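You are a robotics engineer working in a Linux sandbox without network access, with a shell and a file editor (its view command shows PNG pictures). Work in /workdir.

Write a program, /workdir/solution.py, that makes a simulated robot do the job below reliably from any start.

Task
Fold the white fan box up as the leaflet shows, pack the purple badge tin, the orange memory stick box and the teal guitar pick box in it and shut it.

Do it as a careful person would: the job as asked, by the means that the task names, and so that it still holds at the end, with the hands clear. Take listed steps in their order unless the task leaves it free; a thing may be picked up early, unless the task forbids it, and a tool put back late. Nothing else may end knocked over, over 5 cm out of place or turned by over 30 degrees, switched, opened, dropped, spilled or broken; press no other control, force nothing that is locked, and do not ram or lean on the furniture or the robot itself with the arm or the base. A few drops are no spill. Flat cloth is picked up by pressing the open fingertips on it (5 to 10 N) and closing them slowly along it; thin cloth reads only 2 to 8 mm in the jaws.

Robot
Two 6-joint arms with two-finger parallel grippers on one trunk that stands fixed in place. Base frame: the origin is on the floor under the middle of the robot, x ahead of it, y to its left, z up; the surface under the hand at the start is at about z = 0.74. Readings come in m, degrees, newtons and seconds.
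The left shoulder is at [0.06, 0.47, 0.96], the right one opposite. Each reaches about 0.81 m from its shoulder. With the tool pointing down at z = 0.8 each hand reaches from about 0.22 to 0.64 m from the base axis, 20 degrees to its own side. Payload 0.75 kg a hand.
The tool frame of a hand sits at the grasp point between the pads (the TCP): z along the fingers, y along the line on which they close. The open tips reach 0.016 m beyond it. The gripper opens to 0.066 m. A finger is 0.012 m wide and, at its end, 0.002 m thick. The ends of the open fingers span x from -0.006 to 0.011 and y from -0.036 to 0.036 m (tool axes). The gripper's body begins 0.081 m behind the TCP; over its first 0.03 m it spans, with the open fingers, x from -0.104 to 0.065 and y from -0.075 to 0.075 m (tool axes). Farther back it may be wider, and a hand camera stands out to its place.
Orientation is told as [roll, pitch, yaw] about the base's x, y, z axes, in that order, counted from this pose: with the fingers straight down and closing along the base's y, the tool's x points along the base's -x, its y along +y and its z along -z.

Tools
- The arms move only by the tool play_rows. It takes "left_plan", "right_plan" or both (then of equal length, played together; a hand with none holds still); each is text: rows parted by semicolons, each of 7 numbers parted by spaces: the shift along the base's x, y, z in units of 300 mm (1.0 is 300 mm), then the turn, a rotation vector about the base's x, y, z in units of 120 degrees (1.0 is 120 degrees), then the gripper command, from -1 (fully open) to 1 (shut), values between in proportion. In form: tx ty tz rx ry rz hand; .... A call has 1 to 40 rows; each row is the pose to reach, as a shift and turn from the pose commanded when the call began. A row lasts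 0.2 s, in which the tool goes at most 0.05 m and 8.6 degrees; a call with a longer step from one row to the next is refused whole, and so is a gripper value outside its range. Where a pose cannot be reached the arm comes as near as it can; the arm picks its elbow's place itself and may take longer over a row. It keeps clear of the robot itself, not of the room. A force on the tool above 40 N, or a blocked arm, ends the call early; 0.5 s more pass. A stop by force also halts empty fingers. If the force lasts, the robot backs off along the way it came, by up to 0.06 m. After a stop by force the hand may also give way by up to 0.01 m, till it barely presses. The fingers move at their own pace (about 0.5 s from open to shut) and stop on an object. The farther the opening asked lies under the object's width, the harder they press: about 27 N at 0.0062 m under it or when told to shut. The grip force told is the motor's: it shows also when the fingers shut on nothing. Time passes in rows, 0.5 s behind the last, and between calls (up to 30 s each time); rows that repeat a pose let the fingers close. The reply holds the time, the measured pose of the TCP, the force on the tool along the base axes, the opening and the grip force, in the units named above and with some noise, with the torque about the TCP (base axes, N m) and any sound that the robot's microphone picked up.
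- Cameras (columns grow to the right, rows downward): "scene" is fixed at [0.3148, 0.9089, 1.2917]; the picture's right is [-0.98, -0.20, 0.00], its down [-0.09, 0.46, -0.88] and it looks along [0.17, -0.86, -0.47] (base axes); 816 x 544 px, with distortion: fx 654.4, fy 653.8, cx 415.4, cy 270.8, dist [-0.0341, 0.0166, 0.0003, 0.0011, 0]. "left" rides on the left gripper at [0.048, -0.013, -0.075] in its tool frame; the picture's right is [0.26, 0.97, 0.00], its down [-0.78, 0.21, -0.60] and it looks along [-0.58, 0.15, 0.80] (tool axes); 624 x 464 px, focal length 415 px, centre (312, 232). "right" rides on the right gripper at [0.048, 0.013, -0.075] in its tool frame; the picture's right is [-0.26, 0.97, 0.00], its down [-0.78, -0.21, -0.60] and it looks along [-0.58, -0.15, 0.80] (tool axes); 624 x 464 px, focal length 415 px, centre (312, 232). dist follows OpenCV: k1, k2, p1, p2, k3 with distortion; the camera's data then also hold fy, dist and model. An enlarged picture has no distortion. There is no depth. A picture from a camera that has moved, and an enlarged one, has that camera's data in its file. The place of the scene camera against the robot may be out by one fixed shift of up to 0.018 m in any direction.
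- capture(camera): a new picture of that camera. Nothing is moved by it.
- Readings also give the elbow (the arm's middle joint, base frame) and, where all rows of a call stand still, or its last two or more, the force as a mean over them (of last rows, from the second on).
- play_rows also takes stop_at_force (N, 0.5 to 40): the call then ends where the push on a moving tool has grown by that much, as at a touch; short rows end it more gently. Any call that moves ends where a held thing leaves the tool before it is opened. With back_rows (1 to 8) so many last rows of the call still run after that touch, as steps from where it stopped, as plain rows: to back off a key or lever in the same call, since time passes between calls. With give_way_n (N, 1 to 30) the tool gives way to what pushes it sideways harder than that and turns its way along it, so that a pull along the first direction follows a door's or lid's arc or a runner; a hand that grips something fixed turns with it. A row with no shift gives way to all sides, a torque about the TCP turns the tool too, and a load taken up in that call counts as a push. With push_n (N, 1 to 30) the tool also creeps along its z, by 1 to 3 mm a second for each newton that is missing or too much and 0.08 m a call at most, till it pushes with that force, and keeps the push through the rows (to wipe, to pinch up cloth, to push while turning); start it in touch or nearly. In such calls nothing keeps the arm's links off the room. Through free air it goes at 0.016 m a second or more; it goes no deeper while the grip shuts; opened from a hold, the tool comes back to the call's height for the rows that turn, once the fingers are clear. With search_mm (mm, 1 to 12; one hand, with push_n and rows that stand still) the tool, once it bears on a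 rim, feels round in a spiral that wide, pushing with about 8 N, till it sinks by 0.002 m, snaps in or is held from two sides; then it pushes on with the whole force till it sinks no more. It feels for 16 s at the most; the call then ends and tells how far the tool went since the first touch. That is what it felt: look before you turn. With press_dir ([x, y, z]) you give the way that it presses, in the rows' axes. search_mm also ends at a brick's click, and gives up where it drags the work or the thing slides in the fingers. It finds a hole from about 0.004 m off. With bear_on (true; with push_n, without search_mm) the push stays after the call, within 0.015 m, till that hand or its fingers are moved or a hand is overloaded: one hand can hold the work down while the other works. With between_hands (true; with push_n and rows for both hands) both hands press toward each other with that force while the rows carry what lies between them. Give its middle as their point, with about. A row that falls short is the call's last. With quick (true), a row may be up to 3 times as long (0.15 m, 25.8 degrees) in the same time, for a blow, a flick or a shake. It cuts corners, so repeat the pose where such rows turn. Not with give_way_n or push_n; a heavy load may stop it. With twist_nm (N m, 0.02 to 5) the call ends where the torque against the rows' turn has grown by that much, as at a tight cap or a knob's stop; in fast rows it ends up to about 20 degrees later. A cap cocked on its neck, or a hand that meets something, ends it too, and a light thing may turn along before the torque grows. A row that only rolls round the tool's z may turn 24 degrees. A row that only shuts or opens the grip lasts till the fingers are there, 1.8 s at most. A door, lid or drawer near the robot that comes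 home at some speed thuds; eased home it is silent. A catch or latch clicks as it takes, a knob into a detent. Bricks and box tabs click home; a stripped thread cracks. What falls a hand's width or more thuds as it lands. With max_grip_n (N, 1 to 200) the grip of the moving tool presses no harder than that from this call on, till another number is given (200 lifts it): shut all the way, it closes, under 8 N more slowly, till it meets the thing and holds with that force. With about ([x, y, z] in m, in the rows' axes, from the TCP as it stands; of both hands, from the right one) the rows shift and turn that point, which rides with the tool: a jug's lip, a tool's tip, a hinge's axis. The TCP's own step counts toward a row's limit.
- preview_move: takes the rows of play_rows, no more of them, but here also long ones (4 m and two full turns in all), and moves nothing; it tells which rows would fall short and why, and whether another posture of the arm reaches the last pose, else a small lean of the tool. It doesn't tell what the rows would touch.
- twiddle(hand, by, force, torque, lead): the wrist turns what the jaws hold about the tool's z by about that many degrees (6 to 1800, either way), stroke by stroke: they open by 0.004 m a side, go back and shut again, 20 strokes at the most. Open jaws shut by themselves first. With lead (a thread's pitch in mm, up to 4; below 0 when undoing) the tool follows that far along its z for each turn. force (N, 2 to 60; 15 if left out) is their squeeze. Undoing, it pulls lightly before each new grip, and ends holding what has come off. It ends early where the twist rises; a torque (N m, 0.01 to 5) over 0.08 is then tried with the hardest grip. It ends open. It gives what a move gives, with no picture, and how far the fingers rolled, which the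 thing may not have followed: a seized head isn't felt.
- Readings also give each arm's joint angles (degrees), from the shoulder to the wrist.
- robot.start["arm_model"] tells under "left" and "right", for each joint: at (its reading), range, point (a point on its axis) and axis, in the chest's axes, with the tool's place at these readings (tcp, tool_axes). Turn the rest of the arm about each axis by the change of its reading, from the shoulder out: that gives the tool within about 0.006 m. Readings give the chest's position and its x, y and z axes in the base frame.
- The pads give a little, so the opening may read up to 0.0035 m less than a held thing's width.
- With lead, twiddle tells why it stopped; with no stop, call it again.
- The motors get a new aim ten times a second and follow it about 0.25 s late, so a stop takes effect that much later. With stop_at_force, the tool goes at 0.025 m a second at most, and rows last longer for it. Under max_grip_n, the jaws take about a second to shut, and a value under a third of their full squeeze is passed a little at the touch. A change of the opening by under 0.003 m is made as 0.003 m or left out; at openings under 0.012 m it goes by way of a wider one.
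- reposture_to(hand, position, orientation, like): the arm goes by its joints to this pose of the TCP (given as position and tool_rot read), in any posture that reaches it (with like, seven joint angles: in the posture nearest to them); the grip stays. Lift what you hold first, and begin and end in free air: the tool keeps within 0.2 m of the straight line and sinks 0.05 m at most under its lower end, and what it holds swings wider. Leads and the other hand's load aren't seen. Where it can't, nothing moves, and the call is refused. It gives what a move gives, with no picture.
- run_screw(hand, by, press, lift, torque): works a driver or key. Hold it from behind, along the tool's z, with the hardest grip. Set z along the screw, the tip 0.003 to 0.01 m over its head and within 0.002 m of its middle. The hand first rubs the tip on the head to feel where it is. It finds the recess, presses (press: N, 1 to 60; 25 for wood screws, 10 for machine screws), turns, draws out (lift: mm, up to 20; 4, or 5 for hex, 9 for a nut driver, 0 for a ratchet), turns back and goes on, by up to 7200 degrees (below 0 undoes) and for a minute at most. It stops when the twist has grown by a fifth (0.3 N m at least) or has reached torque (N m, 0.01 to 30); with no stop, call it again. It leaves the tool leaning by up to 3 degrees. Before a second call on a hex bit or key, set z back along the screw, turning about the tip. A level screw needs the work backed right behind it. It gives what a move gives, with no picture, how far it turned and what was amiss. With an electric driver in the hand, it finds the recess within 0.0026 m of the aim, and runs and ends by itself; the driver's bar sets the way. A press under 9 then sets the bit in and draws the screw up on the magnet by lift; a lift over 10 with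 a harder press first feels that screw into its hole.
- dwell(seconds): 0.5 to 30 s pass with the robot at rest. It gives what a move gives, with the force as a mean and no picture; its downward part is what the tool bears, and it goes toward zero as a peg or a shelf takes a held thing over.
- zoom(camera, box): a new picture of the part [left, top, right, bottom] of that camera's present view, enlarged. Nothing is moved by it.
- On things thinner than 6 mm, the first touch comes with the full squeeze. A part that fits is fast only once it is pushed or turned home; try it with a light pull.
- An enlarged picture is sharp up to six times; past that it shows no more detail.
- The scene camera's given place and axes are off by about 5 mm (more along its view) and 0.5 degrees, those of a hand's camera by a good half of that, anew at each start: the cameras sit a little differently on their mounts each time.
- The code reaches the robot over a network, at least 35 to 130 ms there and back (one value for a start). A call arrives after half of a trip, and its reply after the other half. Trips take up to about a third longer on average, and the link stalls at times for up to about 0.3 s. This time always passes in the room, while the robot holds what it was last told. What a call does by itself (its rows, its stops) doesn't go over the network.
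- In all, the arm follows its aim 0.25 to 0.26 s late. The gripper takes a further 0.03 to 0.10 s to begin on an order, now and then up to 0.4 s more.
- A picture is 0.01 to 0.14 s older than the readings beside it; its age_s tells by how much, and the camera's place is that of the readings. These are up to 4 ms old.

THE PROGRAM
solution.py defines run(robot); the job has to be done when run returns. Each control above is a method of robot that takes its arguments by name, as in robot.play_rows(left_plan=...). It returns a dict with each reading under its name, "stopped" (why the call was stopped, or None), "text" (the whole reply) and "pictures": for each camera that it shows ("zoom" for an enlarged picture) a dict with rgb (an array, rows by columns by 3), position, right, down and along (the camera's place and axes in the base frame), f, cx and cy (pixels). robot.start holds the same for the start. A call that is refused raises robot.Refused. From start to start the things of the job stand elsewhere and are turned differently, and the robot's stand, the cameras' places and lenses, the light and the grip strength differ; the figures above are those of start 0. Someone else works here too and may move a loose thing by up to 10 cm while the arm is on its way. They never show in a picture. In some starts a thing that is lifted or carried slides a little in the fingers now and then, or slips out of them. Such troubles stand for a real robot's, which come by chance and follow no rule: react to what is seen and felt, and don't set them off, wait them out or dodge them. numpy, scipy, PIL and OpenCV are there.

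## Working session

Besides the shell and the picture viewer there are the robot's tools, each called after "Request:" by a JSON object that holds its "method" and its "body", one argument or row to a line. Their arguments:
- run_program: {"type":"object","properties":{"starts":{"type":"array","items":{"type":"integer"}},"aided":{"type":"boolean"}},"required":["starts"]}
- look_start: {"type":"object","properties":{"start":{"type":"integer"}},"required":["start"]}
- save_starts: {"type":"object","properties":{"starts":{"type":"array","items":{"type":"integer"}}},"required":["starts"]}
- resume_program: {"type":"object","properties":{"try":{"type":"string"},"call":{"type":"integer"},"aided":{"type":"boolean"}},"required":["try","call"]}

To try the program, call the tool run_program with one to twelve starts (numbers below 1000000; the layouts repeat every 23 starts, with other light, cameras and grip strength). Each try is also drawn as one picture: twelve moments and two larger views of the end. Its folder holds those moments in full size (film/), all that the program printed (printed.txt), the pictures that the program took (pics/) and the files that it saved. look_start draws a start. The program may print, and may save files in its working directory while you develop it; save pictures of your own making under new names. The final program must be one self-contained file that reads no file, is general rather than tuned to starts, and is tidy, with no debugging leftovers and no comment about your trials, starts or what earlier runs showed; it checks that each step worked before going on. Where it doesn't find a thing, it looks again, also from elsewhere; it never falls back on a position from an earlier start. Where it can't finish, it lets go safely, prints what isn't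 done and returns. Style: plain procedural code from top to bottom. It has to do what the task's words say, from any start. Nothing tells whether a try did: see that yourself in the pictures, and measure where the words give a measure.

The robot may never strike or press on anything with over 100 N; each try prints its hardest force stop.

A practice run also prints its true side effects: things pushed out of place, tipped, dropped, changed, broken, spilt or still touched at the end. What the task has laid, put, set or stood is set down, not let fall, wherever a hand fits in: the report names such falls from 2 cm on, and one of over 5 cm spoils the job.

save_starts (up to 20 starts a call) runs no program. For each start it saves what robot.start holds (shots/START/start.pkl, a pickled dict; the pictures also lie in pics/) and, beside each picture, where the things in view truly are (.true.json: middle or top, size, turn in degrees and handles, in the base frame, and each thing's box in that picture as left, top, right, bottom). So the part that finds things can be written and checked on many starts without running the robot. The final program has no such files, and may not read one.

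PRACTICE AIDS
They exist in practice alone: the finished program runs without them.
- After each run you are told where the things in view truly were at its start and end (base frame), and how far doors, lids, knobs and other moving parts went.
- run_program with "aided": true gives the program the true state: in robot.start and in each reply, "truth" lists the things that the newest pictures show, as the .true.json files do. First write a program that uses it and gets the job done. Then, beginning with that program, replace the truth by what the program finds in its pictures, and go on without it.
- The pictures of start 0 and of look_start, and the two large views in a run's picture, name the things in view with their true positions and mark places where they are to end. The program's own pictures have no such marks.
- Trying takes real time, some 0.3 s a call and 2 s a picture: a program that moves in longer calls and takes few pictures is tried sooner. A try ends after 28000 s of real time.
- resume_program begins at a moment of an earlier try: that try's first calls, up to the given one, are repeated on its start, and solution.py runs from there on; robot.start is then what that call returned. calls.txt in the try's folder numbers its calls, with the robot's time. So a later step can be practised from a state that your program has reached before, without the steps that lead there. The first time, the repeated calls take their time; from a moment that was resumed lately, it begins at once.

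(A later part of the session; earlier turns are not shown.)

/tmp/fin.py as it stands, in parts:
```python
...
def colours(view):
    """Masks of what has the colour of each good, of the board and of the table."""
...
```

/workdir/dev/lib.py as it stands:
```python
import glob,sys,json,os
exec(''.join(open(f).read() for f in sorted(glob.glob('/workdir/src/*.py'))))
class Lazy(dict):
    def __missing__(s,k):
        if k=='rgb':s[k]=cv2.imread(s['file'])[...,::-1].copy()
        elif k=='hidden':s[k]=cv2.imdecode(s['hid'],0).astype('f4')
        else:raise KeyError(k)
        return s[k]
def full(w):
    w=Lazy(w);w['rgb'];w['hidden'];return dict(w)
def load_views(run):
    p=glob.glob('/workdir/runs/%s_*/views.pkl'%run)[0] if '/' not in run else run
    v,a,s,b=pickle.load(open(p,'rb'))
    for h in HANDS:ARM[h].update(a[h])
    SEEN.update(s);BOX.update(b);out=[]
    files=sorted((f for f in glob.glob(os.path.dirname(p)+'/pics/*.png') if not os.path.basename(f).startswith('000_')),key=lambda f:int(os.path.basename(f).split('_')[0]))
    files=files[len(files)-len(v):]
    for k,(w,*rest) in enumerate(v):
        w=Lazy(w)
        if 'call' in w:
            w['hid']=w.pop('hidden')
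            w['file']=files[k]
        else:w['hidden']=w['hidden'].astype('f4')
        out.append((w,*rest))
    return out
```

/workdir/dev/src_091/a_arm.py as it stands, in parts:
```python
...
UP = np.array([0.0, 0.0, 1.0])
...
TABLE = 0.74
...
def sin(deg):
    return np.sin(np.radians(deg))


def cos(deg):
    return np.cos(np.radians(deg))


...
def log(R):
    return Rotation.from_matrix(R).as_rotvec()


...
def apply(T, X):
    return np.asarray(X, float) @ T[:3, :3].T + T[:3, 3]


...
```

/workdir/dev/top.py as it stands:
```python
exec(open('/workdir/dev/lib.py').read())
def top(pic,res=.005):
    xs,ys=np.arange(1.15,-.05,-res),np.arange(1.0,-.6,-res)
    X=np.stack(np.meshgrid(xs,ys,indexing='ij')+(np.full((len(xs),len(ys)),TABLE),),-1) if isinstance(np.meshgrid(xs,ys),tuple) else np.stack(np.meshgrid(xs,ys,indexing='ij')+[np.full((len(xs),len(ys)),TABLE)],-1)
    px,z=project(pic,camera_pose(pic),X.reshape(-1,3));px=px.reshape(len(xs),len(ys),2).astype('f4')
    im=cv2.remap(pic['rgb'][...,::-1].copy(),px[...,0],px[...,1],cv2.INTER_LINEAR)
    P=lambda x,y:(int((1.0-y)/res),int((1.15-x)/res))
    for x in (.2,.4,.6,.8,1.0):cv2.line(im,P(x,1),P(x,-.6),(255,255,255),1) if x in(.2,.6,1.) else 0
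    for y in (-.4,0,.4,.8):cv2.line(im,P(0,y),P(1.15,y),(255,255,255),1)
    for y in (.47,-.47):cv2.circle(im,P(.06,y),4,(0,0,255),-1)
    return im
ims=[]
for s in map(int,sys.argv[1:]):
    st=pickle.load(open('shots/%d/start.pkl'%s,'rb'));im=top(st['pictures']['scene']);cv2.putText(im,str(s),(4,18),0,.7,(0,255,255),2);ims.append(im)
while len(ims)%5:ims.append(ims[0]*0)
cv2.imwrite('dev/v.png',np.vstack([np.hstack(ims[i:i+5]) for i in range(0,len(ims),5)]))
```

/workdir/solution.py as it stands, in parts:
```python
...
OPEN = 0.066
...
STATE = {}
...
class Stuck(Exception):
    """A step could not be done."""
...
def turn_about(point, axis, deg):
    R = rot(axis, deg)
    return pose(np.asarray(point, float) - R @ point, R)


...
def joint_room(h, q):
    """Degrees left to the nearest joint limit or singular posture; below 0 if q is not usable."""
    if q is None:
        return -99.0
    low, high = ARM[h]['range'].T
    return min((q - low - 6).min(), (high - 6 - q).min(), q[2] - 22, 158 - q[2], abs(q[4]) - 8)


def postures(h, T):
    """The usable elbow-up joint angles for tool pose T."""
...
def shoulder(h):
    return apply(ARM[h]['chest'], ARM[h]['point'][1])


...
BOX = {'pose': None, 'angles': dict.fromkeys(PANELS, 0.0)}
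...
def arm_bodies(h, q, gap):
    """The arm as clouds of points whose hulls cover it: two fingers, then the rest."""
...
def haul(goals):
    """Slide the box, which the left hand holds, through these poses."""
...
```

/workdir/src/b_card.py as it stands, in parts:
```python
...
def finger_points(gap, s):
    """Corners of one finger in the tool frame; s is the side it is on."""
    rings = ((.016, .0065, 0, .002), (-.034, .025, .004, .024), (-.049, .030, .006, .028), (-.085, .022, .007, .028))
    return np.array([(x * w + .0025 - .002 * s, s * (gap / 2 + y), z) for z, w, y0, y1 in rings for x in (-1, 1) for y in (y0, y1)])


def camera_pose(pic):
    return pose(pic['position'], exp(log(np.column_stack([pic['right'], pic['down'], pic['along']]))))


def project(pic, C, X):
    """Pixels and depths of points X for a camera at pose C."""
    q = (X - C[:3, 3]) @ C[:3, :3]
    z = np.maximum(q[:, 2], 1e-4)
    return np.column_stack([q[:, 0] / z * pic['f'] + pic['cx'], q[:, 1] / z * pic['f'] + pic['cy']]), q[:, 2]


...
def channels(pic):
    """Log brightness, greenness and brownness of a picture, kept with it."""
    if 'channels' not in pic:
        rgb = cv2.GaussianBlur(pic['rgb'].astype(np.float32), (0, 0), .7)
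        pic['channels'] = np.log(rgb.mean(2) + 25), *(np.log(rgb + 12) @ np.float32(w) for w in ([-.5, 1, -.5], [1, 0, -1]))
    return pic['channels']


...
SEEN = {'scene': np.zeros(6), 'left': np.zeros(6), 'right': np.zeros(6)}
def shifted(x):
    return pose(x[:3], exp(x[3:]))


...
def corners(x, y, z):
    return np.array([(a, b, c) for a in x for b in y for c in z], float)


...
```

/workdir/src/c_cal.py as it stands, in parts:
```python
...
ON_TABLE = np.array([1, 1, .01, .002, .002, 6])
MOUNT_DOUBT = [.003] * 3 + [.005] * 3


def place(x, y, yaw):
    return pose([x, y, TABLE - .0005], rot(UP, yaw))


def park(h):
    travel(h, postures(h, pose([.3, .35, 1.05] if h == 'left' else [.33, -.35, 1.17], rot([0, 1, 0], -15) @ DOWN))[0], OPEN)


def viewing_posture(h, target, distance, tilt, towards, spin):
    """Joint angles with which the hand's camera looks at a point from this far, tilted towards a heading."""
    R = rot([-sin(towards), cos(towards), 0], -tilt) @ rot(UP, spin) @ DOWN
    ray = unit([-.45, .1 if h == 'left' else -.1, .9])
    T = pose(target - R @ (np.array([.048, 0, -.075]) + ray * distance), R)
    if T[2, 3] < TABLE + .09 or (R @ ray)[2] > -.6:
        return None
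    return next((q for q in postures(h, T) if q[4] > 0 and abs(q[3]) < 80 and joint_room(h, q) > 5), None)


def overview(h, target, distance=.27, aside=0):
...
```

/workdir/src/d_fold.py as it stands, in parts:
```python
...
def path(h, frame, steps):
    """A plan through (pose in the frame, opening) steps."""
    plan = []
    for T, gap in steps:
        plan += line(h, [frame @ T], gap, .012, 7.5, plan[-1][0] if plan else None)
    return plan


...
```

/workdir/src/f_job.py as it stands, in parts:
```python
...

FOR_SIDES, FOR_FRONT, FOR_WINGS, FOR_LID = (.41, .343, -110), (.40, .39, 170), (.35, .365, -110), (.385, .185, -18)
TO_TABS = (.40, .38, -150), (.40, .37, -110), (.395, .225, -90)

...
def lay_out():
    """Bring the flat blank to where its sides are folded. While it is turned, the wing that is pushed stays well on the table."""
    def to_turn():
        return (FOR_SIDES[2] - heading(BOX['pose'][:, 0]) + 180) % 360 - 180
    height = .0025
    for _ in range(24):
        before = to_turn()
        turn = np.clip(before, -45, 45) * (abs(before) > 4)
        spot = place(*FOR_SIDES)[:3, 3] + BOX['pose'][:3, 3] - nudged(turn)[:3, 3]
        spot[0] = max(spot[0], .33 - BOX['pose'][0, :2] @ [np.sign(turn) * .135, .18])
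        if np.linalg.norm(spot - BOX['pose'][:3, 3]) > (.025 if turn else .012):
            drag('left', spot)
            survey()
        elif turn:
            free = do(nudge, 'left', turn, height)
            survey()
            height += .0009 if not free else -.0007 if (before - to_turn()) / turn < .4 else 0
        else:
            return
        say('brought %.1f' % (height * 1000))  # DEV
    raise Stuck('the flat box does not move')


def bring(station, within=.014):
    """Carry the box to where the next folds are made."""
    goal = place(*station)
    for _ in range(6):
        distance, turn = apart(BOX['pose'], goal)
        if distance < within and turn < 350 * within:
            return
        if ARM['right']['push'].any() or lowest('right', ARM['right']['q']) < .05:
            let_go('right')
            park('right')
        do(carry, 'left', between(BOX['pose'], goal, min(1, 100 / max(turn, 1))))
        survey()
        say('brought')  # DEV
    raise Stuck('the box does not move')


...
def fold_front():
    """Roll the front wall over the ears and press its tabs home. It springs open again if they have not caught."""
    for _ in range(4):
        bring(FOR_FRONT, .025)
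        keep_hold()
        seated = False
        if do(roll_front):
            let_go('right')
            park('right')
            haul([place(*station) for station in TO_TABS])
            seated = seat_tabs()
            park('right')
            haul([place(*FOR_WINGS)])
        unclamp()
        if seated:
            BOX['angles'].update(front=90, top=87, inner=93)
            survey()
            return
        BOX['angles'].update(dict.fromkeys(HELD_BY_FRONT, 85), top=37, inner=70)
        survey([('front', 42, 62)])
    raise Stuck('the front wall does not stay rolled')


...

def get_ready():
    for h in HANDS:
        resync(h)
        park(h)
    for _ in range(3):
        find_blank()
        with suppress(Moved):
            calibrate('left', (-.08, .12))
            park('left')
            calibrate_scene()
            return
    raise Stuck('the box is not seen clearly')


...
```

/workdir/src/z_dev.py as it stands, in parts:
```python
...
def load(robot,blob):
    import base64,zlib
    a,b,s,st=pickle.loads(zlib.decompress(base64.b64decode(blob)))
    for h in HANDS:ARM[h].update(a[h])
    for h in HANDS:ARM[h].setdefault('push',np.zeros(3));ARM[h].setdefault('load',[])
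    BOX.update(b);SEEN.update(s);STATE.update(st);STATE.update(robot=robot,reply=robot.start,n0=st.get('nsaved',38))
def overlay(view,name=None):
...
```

View /workdir/dev/v.png

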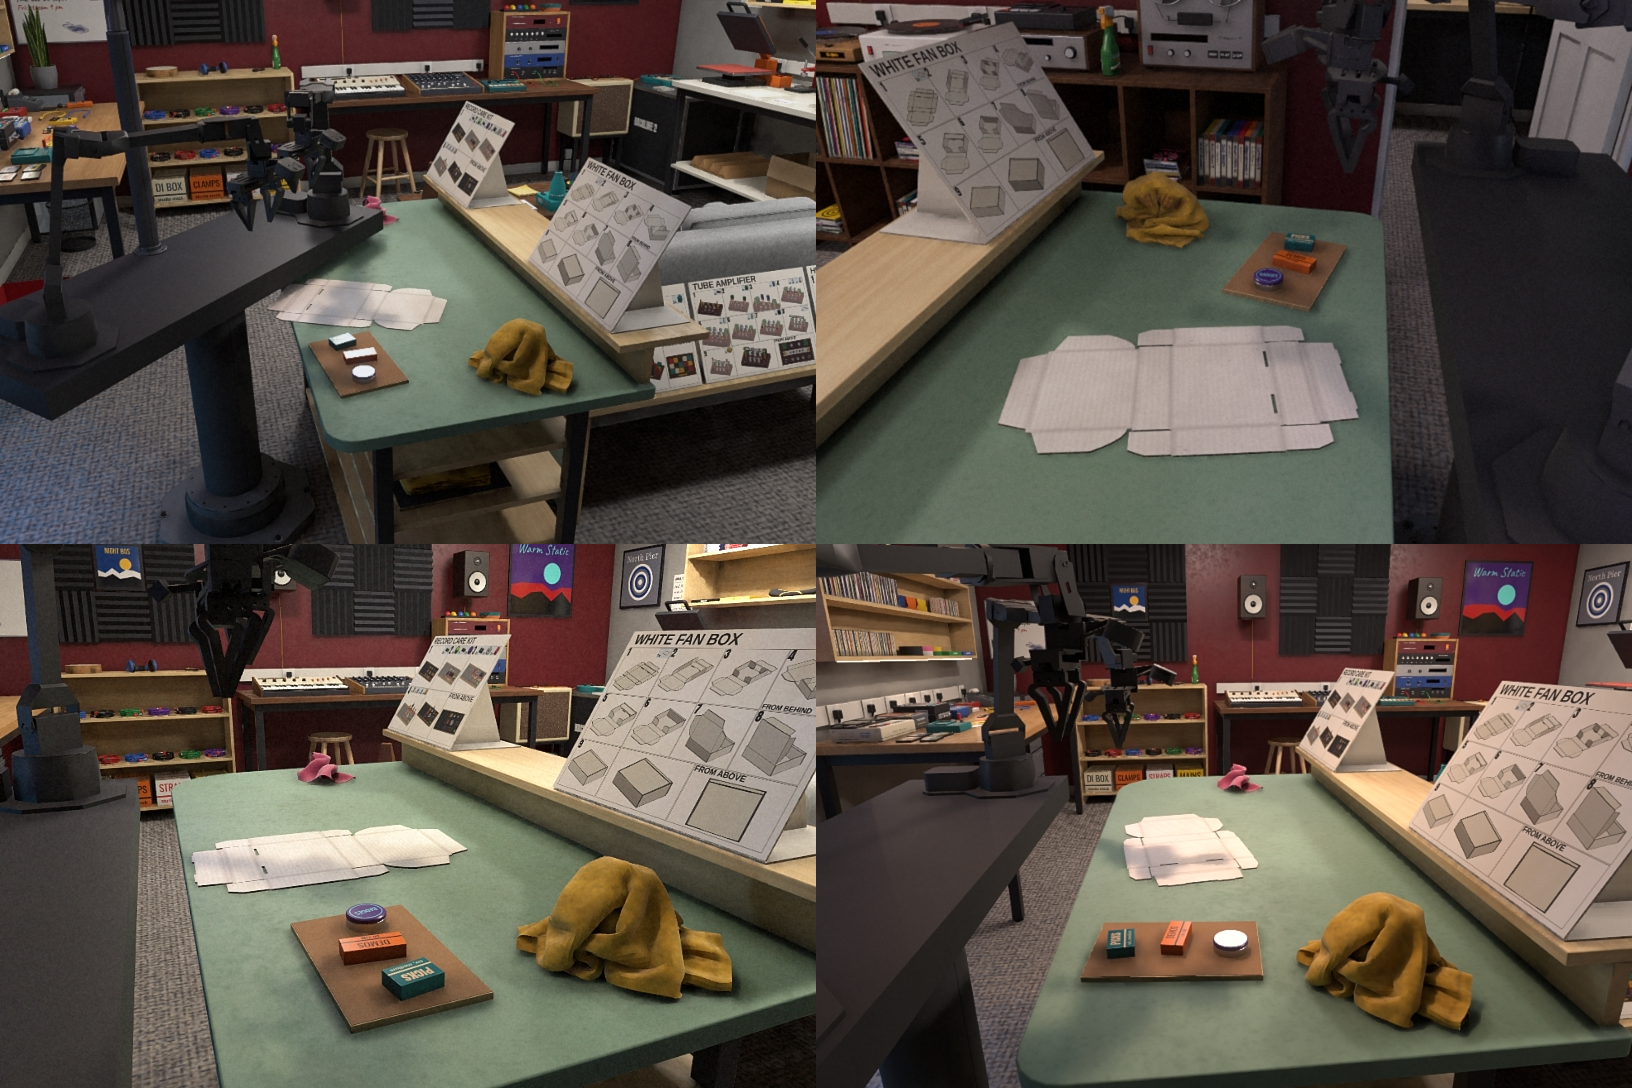

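```bash
cd /workdir; cat > dev/ledge.py <<'E'
exec(open('/workdir/dev/lib.py').read())
import re
for run in sys.argv[1:]:
    v=load_views(run)
    d=glob.glob('runs/%s*'%run)[0] if '/' not in run else os.path.dirname(run)
    C=pickle.load(open(d+'/calls.pkl','rb'))
    marks=[(int(m[2]),m[1]) for m in re.finditer(r'== (\w+).*\nSAVED t\d call (\d+)',open(d+'/log.txt').read())]
    n=np.array([cos(46),sin(46),0]);t=np.array([-sin(46),cos(46),0])
    best={}
    for c,hs,*_ in C:
        st=next((m for k,m in marks if c<=k),'end')
        T=hs['left'][1]
        hand=[finger_points(.06,-1),finger_points(.06,1),corners((-.03,.03),(-.075,.075),(-.11,-.081)),corners((.03,.067),(-.027,.027),(-.105,-.07)),corners((-.106,0),(-.025,.025),(-.15,-.1)),corners((-.035,.035),(-.03,.03),(-.22,-.1))]
        P=apply(T,np.vstack(hand))
        for key,m in (('low',P[:,2]<.865),('all',P[:,2]<2)):
            if m.any():
                val=P[m]@n-(.4*np.maximum(P[m,2]-.85,0) if key=='all' else 0)
                k=val.argmax()
                if val[k]>best.get((st,key),(0,))[0]:best[(st,key)]=(val[k],c,P[m][k].round(3),(P[m][k]@t).round(2))
    for k,x in best.items():print(k,'%.3f'%x[0],*x[1:])
E
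python3 dev/ledge.py runs/092_start16/views.pkl runs/092_start11/views.pkl; cat runs/092_start14/calls.txt | sed -n 36,50p | cut -c1-200
```

```text
('get_ready', 'all') 0.661 12 [0.43 0.53 0.9 ] 0.06
('get_ready', 'low') 0.642 12 [0.44 0.46 0.86] 0.0
('raise_sides', 'low') 0.857 33 [0.69 0.52 0.85] -0.14
('raise_sides', 'all') 0.855 33 [0.69 0.52 0.85] -0.14
('fold_ears', 'low') 0.769 233 [0.56 0.53 0.85] -0.04
('fold_ears', 'all') 0.769 233 [0.56 0.53 0.85] -0.04
('crease_front', 'low') 0.758 252 [0.53 0.54 0.86] -0.01
('crease_front', 'all') 0.757 254 [0.53 0.54 0.85] -0.0
('fold_front', 'low') 0.818 359 [0.57 0.58 0.85] -0.0
('fold_front', 'all') 0.828 359 [0.58 0.62 0.89] 0.01
('pack_goods', 'all') 0.625 479 [0.44 0.45 0.86] -0.01
('pack_goods', 'low') 0.629 478 [0.44 0.45 0.86] -0.01
('fold_wings', 'low') 0.747 508 [0.6  0.46 0.86] -0.12
('fold_wings', 'all') 0.747 504 [0.6  0.45 0.85] -0.12
('fold_tuck', 'low') 0.722 586 [0.52 0.5  0.85] -0.02
('fold_tuck', 'all') 0.722 586 [0.52 0.5  0.85] -0.02
('shut', 'all') 0.797 638 [0.56 0.63 0.96] 0.04
('shut', 'low') 0.779 638 [0.53 0.57 0.86] 0.02
('end', 'all') 0.418 664 [0.3  0.39 1.03] 0.05
('get_ready', 'all') 0.786 14 [0.63 0.53 0.94] -0.08
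('get_ready', 'low') 0.499 21 [0.28 0.42 0.86] 0.09
('raise_sides', 'low') 0.705 32 [0.51 0.49 0.85] -0.02
('raise_sides', 'all') 0.705 32 [0.51 0.49 0.85] -0.02
('fold_ears', 'low') 0.776 231 [0.58 0.52 0.85] -0.06
('fold_ears', 'all') 0.776 231 [0.58 0.52 0.85] -0.06
('crease_front', 'low') 0.763 249 [0.48 0.6  0.85] 0.08
('crease_front', 'all') 0.763 249 [0.48 0.6  0.85] 0.08
('fold_front', 'low') 0.822 337 [0.58 0.58 0.86] -0.02
('fold_front', 'all') 0.830 337 [0.59 0.61 0.9 ] 0.0
('pack_goods', 'all') 0.629 441 [0.45 0.44 0.86] -0.02
('pack_goods', 'low') 0.634 441 [0.45 0.44 0.86] -0.02
('fold_wings', 'low') 0.750 492 [0.61 0.45 0.86] -0.13
('fold_wings', 'all') 0.750 488 [0.61 0.45 0.85] -0.13
('fold_tuck', 'low') 0.720 561 [0.52 0.5  0.85] -0.03
('fold_tuck', 'all') 0.720 561 [0.52 0.5  0.85] -0.03
('shut', 'all') 0.796 613 [0.55 0.63 0.96] 0.04
('shut', 'low') 0.782 603 [0.58 0.53 0.84] -0.05
('end', 'all') 0.419 642 [0.31 0.38 1.04] 0.04
36 75.8 s zoom
37 78.2 s play_rows
38 79.7 s play_rows
39 82.5 s play_rows
40 83.9 s play_rows
41 85.8 s play_rows
42 85.9 s capture
43 86.1 s zoom
44 91.5 s play_rows
45 92.5 s play_rows
46 93.4 s reposture_to
47 94.6 s play_rows
48 95.9 s play_rows
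49 96.7 s reposture_to
50 98.1 s play_rows
```

```bash
cd /workdir; cat > dev/t1.py <<'E'
exec(open('/workdir/dev/lib.py').read())
v=load_views('runs/092_start14/views.pkl')
w=full(v[0][0]);im=w['rgb'][...,::-1].copy();C=camera_pose(w)@shifted(SEEN['scene'])
n=np.array([cos(46),sin(46),0]);t=np.array([-sin(46),cos(46),0])
im=cv2.resize(im,None,fx=2,fy=2)
for d,z,c in ((.83,.74,(0,0,255)),(.80,.84,(255,0,0)),(.17,.74,(0,0,255))):
    px=project(w,C,np.array([n*d+t*s+z*UP for s in np.arange(-.7,.9,.1)]))[0]*2
    for p in px:cv2.circle(im,tuple(p.astype(int)),3,c,-1)
cv2.imwrite('dev/v.png',im)
C=pickle.load(open('runs/092_start14/calls.pkl','rb'))
for c,hs,txt,*_ in C[-8:]:
    T=hs['left'][1]
    hand=[finger_points(.066,-1),finger_points(.066,1),corners((-.03,.03),(-.075,.075),(-.11,-.081)),corners((.03,.067),(-.027,.027),(-.105,-.07)),corners((-.106,0),(-.025,.025),(-.15,-.1))]
    print(c,T[:3,3],hs['left'][2],[(lambda P:(round((P@n).max(),3),round(P[(P@n).argmax(),2],3),round(P[:,2].min(),3)))(apply(T,b)) for b in hand])
E
python3 dev/t1.py 2>&1 | sed 's/np.float64//g'
```

```text
51 [0.57 0.54 0.86] [-5.02 -1.01 -0.01] [((0.787), (0.916), (0.851)), ((0.837), (0.903), (0.842)), ((0.848), (0.962), (0.933)), ((0.772), (0.964), (0.929)), ((0.895), (1.008), (0.958))]
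52 [0.56 0.54 0.91] [ 1.3  0.5 -4.2] [((0.786), (0.959), (0.894)), ((0.836), (0.946), (0.886)), ((0.847), (1.005), (0.976)), ((0.772), (1.007), (0.973)), ((0.894), (1.049), (1.0))]
53 [0.3  0.35 1.05] [ 5.  -2.4  1.5] [((0.443), (1.084), (1.028)), ((0.517), (1.103), (1.03)), ((0.522), (1.134), (1.117)), ((0.449), (1.108), (1.098)), ((0.533), (1.169), (1.143))]
55 [0.3  0.35 1.05] [ 0.8 -0.5 -1.8] [((0.442), (1.087), (1.031)), ((0.516), (1.106), (1.033)), ((0.521), (1.137), (1.119)), ((0.448), (1.111), (1.101)), ((0.532), (1.173), (1.146))]
56 [0.3  0.35 1.05] [ 1.29 -0.59 -1.46] [((0.442), (1.088), (1.032)), ((0.516), (1.107), (1.034)), ((0.52), (1.138), (1.12)), ((0.448), (1.112), (1.101)), ((0.532), (1.175), (1.147))]
57 [0.3  0.35 1.05] [ 1.1 -0.8 -1.2] [((0.442), (1.088), (1.032)), ((0.516), (1.107), (1.034)), ((0.52), (1.138), (1.121)), ((0.448), (1.112), (1.102)), ((0.532), (1.175), (1.147))]
58 [0.3  0.35 1.05] [ 1.8 -0.8 -1.1] [((0.442), (1.089), (1.033)), ((0.516), (1.107), (1.035)), ((0.52), (1.139), (1.121)), ((0.448), (1.112), (1.102)), ((0.532), (1.175), (1.148))]
60 [0.3  0.35 1.05] [ 2.   0.1 -0.6] [((0.442), (1.089), (1.033)), ((0.516), (1.108), (1.035)), ((0.52), (1.139), (1.121)), ((0.448), (1.112), (1.102)), ((0.532), (1.176), (1.148))]
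```

View /workdir/dev/v.png

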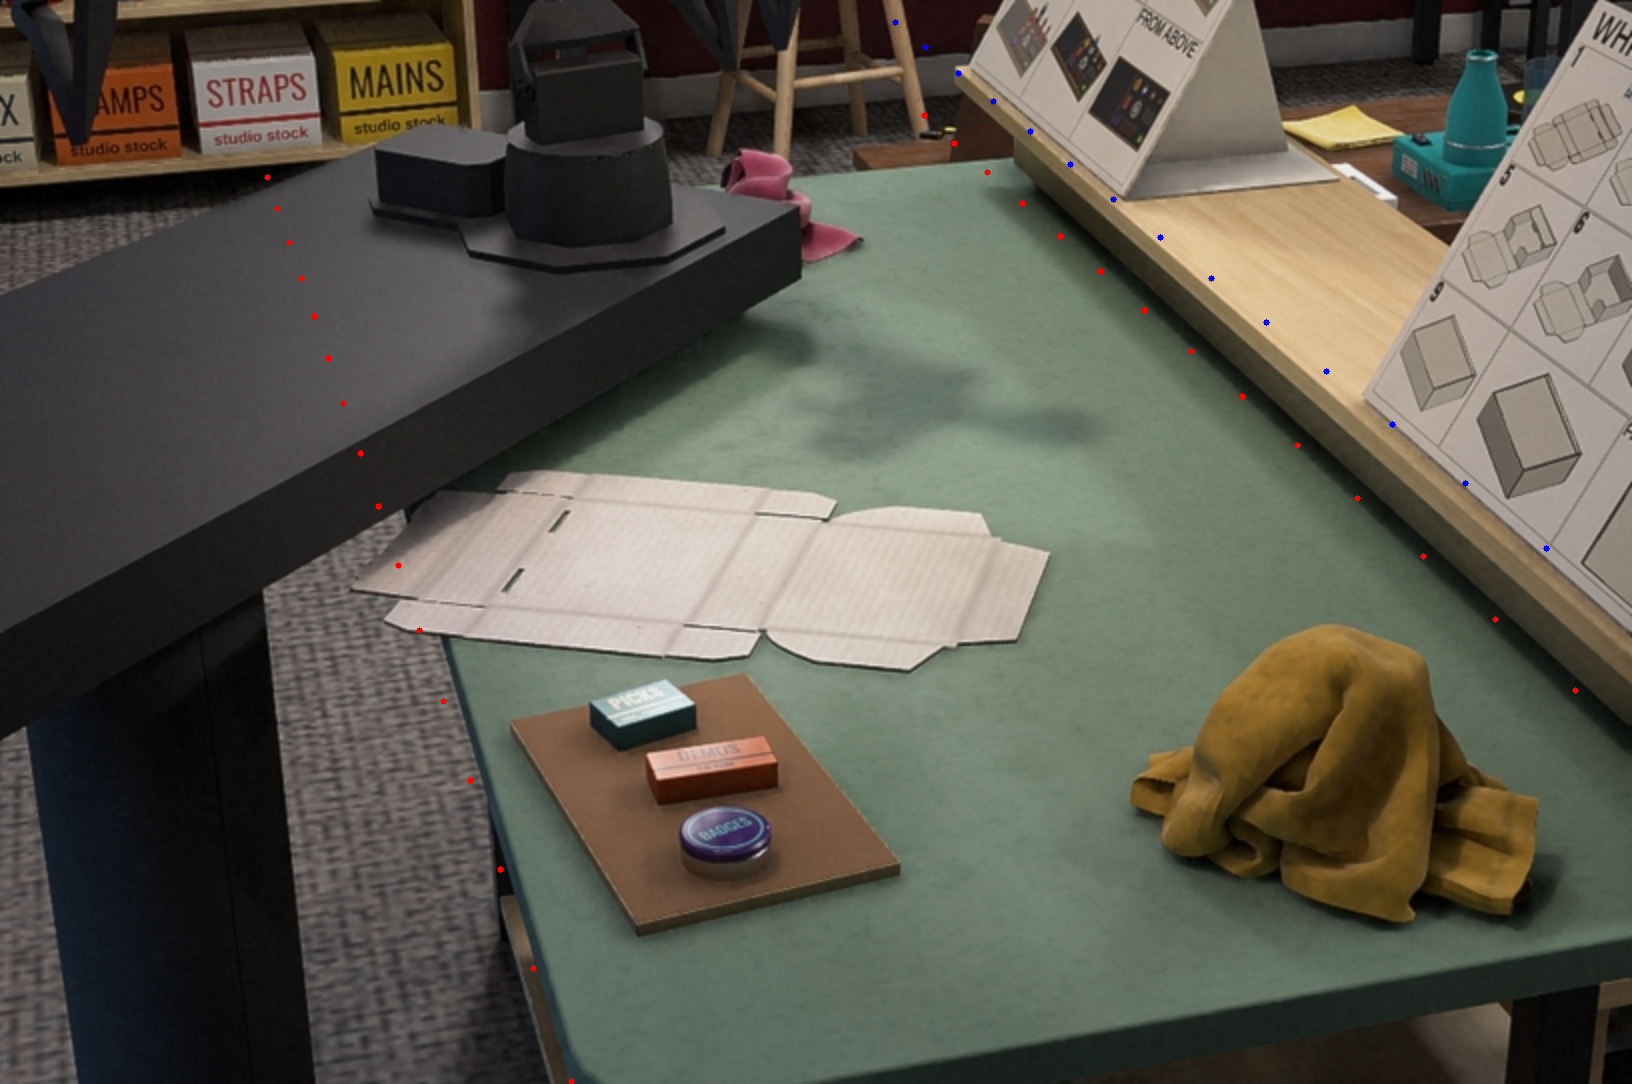

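```bash
cd /workdir; cat > dev/t1.py <<'E'
exec(open('/workdir/dev/lib.py').read())
import time
def find_table(pic):
    grid=np.mgrid[-.1:1.2:.01,-.5:1:.01,TABLE:1].reshape(3,-1).T
    px,_=project(pic,camera_pose(pic),grid)
    green=np.pad(colours(pic)['table']-.4,1)
    px=np.clip(px+1.5,0,np.array(green.shape[::-1])-1).astype(int)
    votes=green[px[:,1],px[:,0]]
    out=[]
    for a in range(-60,61,2):
        sums=np.cumsum(np.bincount(np.clip(grid@[cos(a),sin(a),0]*100,0,140).astype(int),votes))
        gain=sums-np.minimum.accumulate(sums)
        far=gain.argmax()
        out.append((gain.max(),a,sums[:far+1].argmin()+1,far+1))
    return max(out)
for s in range(20):
    st=pickle.load(open('shots/%d/start.pkl'%s,'rb'));pic=st['pictures']['scene'];t=time.time()
    r=find_table(pic);print(s,np.round(r,0),r[3]-r[2],np.round(pic['position'],2),'%.2f'%(time.time()-t))
E
python3 dev/t1.py
```

```text
0 [1518.    0.   25.   93.] 68 [0.31 0.91 1.29] 0.02
1 [2134.    2.   24.   93.] 69 [-0.1   1.1   1.42] 0.01
2 [3344.    0.   24.   99.] 75 [ 0.29 -0.87  1.06] 0.01
3 [3022.    0.   25.   98.] 73 [ 0.22 -0.71  1.09] 0.01
4 [2892.    0.   25.   92.] 67 [ 0.37 -0.84  1.26] 0.01
5 [1255.    0.   19.   86.] 67 [0.17 0.92 1.1 ] 0.01
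6 [2161.    0.   28.   99.] 71 [0.09 0.93 1.1 ] 0.02
7 [2993.    0.   30.   96.] 66 [ 0.47 -0.89  1.16] 0.01
8 [1857.    0.   21.   89.] 68 [0.1  0.91 1.14] 0.01
9 [3232.    0.   25.   92.] 67 [ 0.41 -0.78  1.3 ] 0.01
10 [2852.    0.   19.   86.] 67 [ 0.26 -0.73  1.18] 0.01
11 [2775.    0.   21.   89.] 68 [ 0.16 -0.72  1.29] 0.01
12 [1786.    0.   18.   87.] 69 [0.2  1.13 1.19] 0.01
13 [1938.    0.   25.  111.] 86 [0.08 0.84 1.05] 0.01
14 [1734.   46.   36.   85.] 49 [ 1.3  -1.26  1.54] 0.01
15 [1165.    4.   29.   92.] 63 [-0.03  0.86  1.21] 0.01
16 [1280.    0.   21.   86.] 65 [0.08 0.88 1.3 ] 0.01
17 [2151.    0.   24.   99.] 75 [0.29 0.96 1.13] 0.01
18 [1852.    0.   25.   92.] 67 [0.22 1.3  1.35] 0.01
19 [3744.   -6.   12.   94.] 82 [ 0.44 -0.96  1.24] 0.01
```

```bash
cd /workdir; cat > dev/t1.py <<'E'
exec(open('/workdir/dev/lib.py').read())
import time
def find_table(pic,th):
    grid=np.mgrid[-.1:1.2:.01,-.5:1:.01,TABLE:1].reshape(3,-1).T
    px,_=project(pic,camera_pose(pic),grid)
    green=np.pad((channels(pic)[1]>th)-.4,1)
    px=np.clip(px+1.5,0,np.array(green.shape[::-1])-1).astype(int)
    votes=green[px[:,1],px[:,0]]
    out=[]
    for a in range(-60,61,2):
        depth=grid@[cos(a),sin(a),0]
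        out+=[(votes[(depth<far)&(depth>far-.67)].sum(),a,far) for far in np.arange(.7,1.1,.01)]
    return max(out)
for s in range(20):
    st=pickle.load(open('shots/%d/start.pkl'%s,'rb'));pic=st['pictures']['scene'];t=time.time()
    print(s,*[np.round(find_table(pic,th),2) for th in (.06,.09,.12)],'%.2f'%(time.time()-t))
E
python3 dev/t1.py; python3 dev/top.py 19 15 13 2 6
```

```text
0 [2080.4     2.      0.92] [1961.4     2.      0.92] [536.     0.     0.92] 0.17
1 [3108.4   24.     1.1] [2609.2     4.      0.93] [1393.2     4.      0.94] 0.16
2 [4144.    -12.      0.98] [3725.     -6.      0.94] [429.2  -60.     1.07] 0.16
3 [4143.2   -4.     1.1] [3551.     -8.      0.94] [1725.2    -8.      0.93] 0.16
4 [3495.4    -2.      0.93] [3023.4     0.      0.91] [129.   -58.     1.09] 0.16
5 [2075.2    -2.      1.05] [1775.      0.      0.86] [1335.8    -2.      0.87] 0.15
6 [3067.4    22.      1.08] [2769.4    22.      1.08] [2254.4     2.      0.96] 0.16
7 [3854.8    -2.      0.99] [3239.6     0.      0.96] [-14.2 -60.    1.1] 0.16
8 [2591.   24.    1.] [2274.2     2.      0.88] [2105.2     2.      0.88] 0.16
9 [3722.4     0.      0.91] [3473.4     0.      0.91] [146.8  -48.     1.09] 0.16
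10 [3667.8   -16.      0.86] [3371.2    -2.      0.86] [235.6   -4.     0.87] 0.16
11 [3509.      0.      0.97] [3212.8    -2.      0.93] [ 78.2  -60.     1.01] 0.16
12 [2813.4   -16.      1.03] [2382.4     0.      0.85] [2203.4     0.      0.85] 0.16
13 [2832.6    22.      1.09] [2714.6   20.     1.1] [1840.      0.      0.91] 0.16
14 [2591.6    36.      0.94] [1814.6    44.      0.86] [-335.2    60.      0.95] 0.16
15 [2505.     24.      1.04] [1760.4     8.      0.96] [-195.   -40.     1.1] 0.16
16 [2065.8     0.      0.94] [1748.6     0.      0.87] [946.6    0.     0.85] 0.16
17 [2637.8   28.     1. ] [2297.6     6.      0.94] [2036.6     0.      0.91] 0.17
18 [2744.2   24.     1.1] [2361.6     2.      0.93] [2160.6     0.      0.91] 0.16
19 [3846.6    -2.      0.89] [3563.6     0.      0.87] [3252.     -2.      0.85] 0.17
```

View /workdir/dev/v.png

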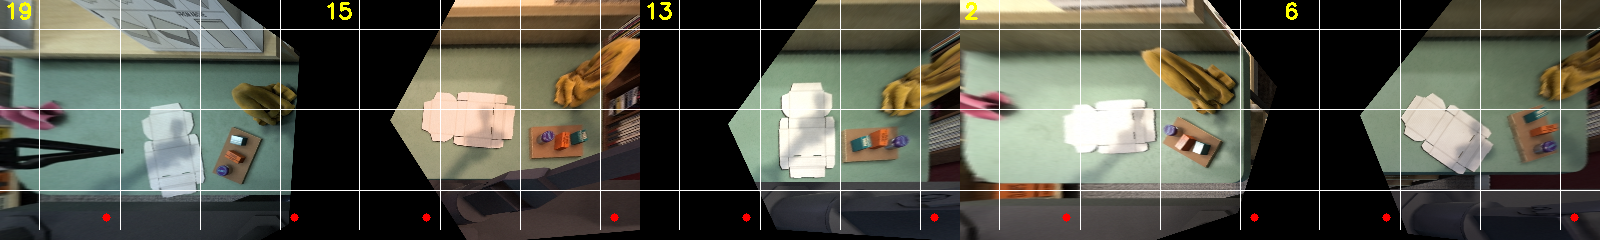

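```bash
cd /workdir; cat > dev/t1.py <<'E'
exec(open('/workdir/dev/lib.py').read())
import time
def find_table(pic,th):
    grid=np.mgrid[-.1:1.2:.01,-.5:1:.01,TABLE:1].reshape(3,-1).T
    px=project(pic,camera_pose(pic),grid)[0].round().astype(int)
    seen=((px>=0)&(px<pic['rgb'].shape[1::-1])).all(1)
    grid,(col,row)=grid[seen],px[seen].T
    tint=np.column_stack([c[row,col] for c in channels(pic)[1:]])
    green=colours(pic)['table'][row,col]
    votes=(np.linalg.norm(tint-np.median(tint[green&(np.hypot(*(grid[:,:2]-[.5,.25]).T)<.25)],axis=0),axis=1)<th)-.4
    out=[]
    for a in range(-60,61,2):
        depth=grid@[cos(a),sin(a),0]
        out+=[(votes[(depth<far)&(depth>far-.67)].sum(),a,far) for far in np.arange(.7,1.1,.01)]
    return max(out)
for s in range(20):
    st=pickle.load(open('shots/%d/start.pkl'%s,'rb'));pic=st['pictures']['scene'];t=time.time()
    print(s,*[np.round(find_table(pic,th),2) for th in (.06,.08,.1,.12)],'%.2f'%(time.time()-t))
E
python3 dev/t1.py
```

```text
0 [995.8    2.     0.91] [1265.6     0.      0.91] [1402.6     0.      0.91] [1473.6     0.      0.91] 0.19
1 [1182.4     2.      0.92] [1573.2     2.      0.93] [1719.2     2.      0.93] [2030.2     2.      0.93] 0.20
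2 [1972.8    0.     0.9] [2535.8    0.     0.9] [3087.8    0.     0.9] [3844.8    0.     0.9] 0.23
3 [2122.      0.      0.91] [2690.      0.      0.91] [2973.      0.      0.91] [3441.      0.      0.91] 0.22
4 [1677.6    0.     0.9] [2290.6    0.     0.9] [2952.4     0.      0.91] [3552.6    0.     0.9] 0.23
5 [518.8   -2.     0.87] [851.     0.     0.86] [1003.      0.      0.86] [1129.      0.      0.86] 0.18
6 [1543.8     0.      0.96] [1803.8     0.      0.96] [1923.8     0.      0.96] [1987.8     0.      0.96] 0.19
7 [2233.4     0.      0.95] [2926.4     0.      0.95] [3514.4     0.      0.95] [3786.4     0.      0.95] 0.23
8 [1229.4     0.      0.87] [1447.4     0.      0.87] [1574.4     0.      0.87] [1665.4     0.      0.87] 0.18
9 [2213.4     0.      0.91] [2813.4     0.      0.91] [3045.4     0.      0.91] [3229.4     0.      0.91] 0.22
10 [1743.8     0.      0.85] [2339.2     0.      0.86] [2733.2     0.      0.86] [3409.2     0.      0.86] 0.21
11 [1729.4     0.      0.87] [2370.4     0.      0.87] [2724.4     0.      0.87] [3219.4     0.      0.87] 0.21
12 [615.4    0.     0.85] [1157.4     0.      0.85] [1370.4     0.      0.85] [1533.4     0.      0.85] 0.20
13 [755.     0.     0.91] [999.     0.     0.91] [1118.      0.      0.91] [1212.      0.      0.91] 0.17
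14 [594.    46.     0.84] [1008.     46.      0.84] [1333.     46.      0.84] [1649.     46.      0.84] 0.23
15 [-208.2     0.      0.92] [699.6    2.     0.93] [1047.8     0.      0.92] [1364.8     0.      0.92] 0.18
16 [573.6    0.     0.85] [861.6    0.     0.85] [1038.6     0.      0.85] [1098.6     0.      0.85] 0.20
17 [1075.6    -2.      0.91] [1381.6    -2.      0.91] [1484.2    0.     0.9] [1608.2    0.     0.9] 0.18
18 [915.6    0.     0.91] [1272.6     0.      0.91] [1489.6     0.      0.91] [1645.6     0.      0.91] 0.20
19 [2197.4     0.      0.85] [2549.4     0.      0.85] [2743.4     0.      0.85] [2956.4     0.      0.85] 0.23
```

```bash
cd /workdir; python3 - <<'E'
p='src/c_cal.py';s=open(p).read()
s=s.replace('''MOUNT_DOUBT = [.003] * 3 + [.005] * 3
''','''MOUNT_DOUBT = [.003] * 3 + [.005] * 3
TABLE_DEPTH, OVERHANG = .67, .055  # from the table's near edge to the foot of the ledge, and how far the ledge's top juts out
''')
s=s.replace('''def park(h):''','''def find_ledge():
    """Find the table as a green strip in the scene camera's picture; the ledge runs along its far side."""
    pic = dict(STATE['scene'])
    grid = np.mgrid[-.1:1.2:.01, -.5:1:.01, TABLE:1].reshape(3, -1).T
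    px = project(pic, camera_pose(pic), grid)[0].round().astype(int)
    seen = ((px >= 0) & (px < pic['rgb'].shape[1::-1])).all(1)
    grid, (column, row) = grid[seen], px[seen].T
    tint = np.column_stack([c[row, column] for c in channels(pic)[1:]])
    bare = colours(pic)['table'][row, column] & (np.linalg.norm(grid - [.5, .25, TABLE], axis=1) < .25)
    if not bare.any():
        raise Stuck('the table was not found')
    votes = (np.linalg.norm(tint - np.median(tint[bare], axis=0), axis=1) < .1) - .4
    rated = []
    for towards in range(-60, 61, 2):
        depth = grid @ [cos(towards), sin(towards), 0]
        rated += [(votes[(depth < far) & (depth > far - TABLE_DEPTH)].sum(), towards, far) for far in np.arange(.7, 1.1, .01)]
    _, towards, far = max(rated)
    print('ledge', towards, far)  # DEV
    STATE['ledge'] = np.array([cos(towards), sin(towards), 0]), far - OVERHANG


def off_ledge(points):
    """How far these points keep in front of the ledge."""
    normal, offset = STATE['ledge']
    return np.min(offset - points @ normal)


def station(x, y, yaw, hand=(0, 0)):
    """The box's pose at a working place. It is swung round the left shoulder if the hand, which gets as far as
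    this u, v, would meet the ledge."""
    options = [turn_about(shoulder('left'), UP, -turn) @ place(x, y, yaw) for turn in range(25)]
    return next((T for T in options if off_ledge(apply(T, [*hand, 0])) > .025), options[-1])


def park(h):''')
s=s.replace('''    return next((q for q in postures(h, T) if q[4] > 0 and abs(q[3]) < 80 and joint_room(h, q) > 5), None)
''','''    return next((q for q in postures(h, T) if q[4] > 0 and abs(q[3]) < 80 and joint_room(h, q) > 5
                 and off_ledge(np.vstack(arm_bodies(h, q, OPEN))) > 0), None)
''')
open(p,'w').write(s)
p='src/f_job.py';s=open(p).read()
s=s.replace('''FOR_SIDES, FOR_FRONT, FOR_WINGS, FOR_LID = (.41, .343, -110), (.40, .39, 170), (.35, .365, -110), (.385, .185, -18)
''','''# Working places of the box, chosen for the arms' reach
FOR_SIDES, FOR_WINGS = (.41, .343, -110), (.35, .365, -110)
FOR_FRONT, FOR_LID = (.40, .39, 170, (-.14, -.24)), (.385, .185, -18, (.05, .4))
''')
s=s.replace('''    """Bring the flat blank to where its sides are folded. While it is turned, the wing that is pushed stays well on the table."""''','''    """Bring the flat blank to where its sides are folded. While it is turned, the wing that is pushed stays well on the table
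    and off the ledge."""''')
s=s.replace('''        spot[0] = max(spot[0], .33 - BOX['pose'][0, :2] @ [np.sign(turn) * .135, .18])
''','''        wing = BOX['pose'][:3, :2] @ [np.sign(turn) * .135, .18]
        spot -= STATE['ledge'][0] * max(.14 - off_ledge(spot + wing), 0)
        spot[0] = max(spot[0], .33 - wing[0])
''')
s=s.replace('''def bring(station, within=.014):''','''def bring(spot, within=.014):''').replace('''    goal = place(*station)
''','''    goal = station(*spot)
''').replace("haul([place(*station) for station in TO_TABS])","haul([place(*spot) for spot in TO_TABS])")
s=s.replace('''def get_ready():
''','''def get_ready():
    find_ledge()
''')
open(p,'w').write(s)
p='src/z_dev.py';s=open(p).read()
s=s.replace("    BOX.update(b);SEEN.update(s);STATE.update(st);","    STATE['ledge']=(np.array([1.,0,0]),.82)\n    BOX.update(b);SEEN.update(s);STATE.update(st);")
open(p,'w').write(s)
E
python3 dev/build.py dev/m1.py; python3 dev/lint.py solution.py | grep undefined
```

```text
(no output)
```

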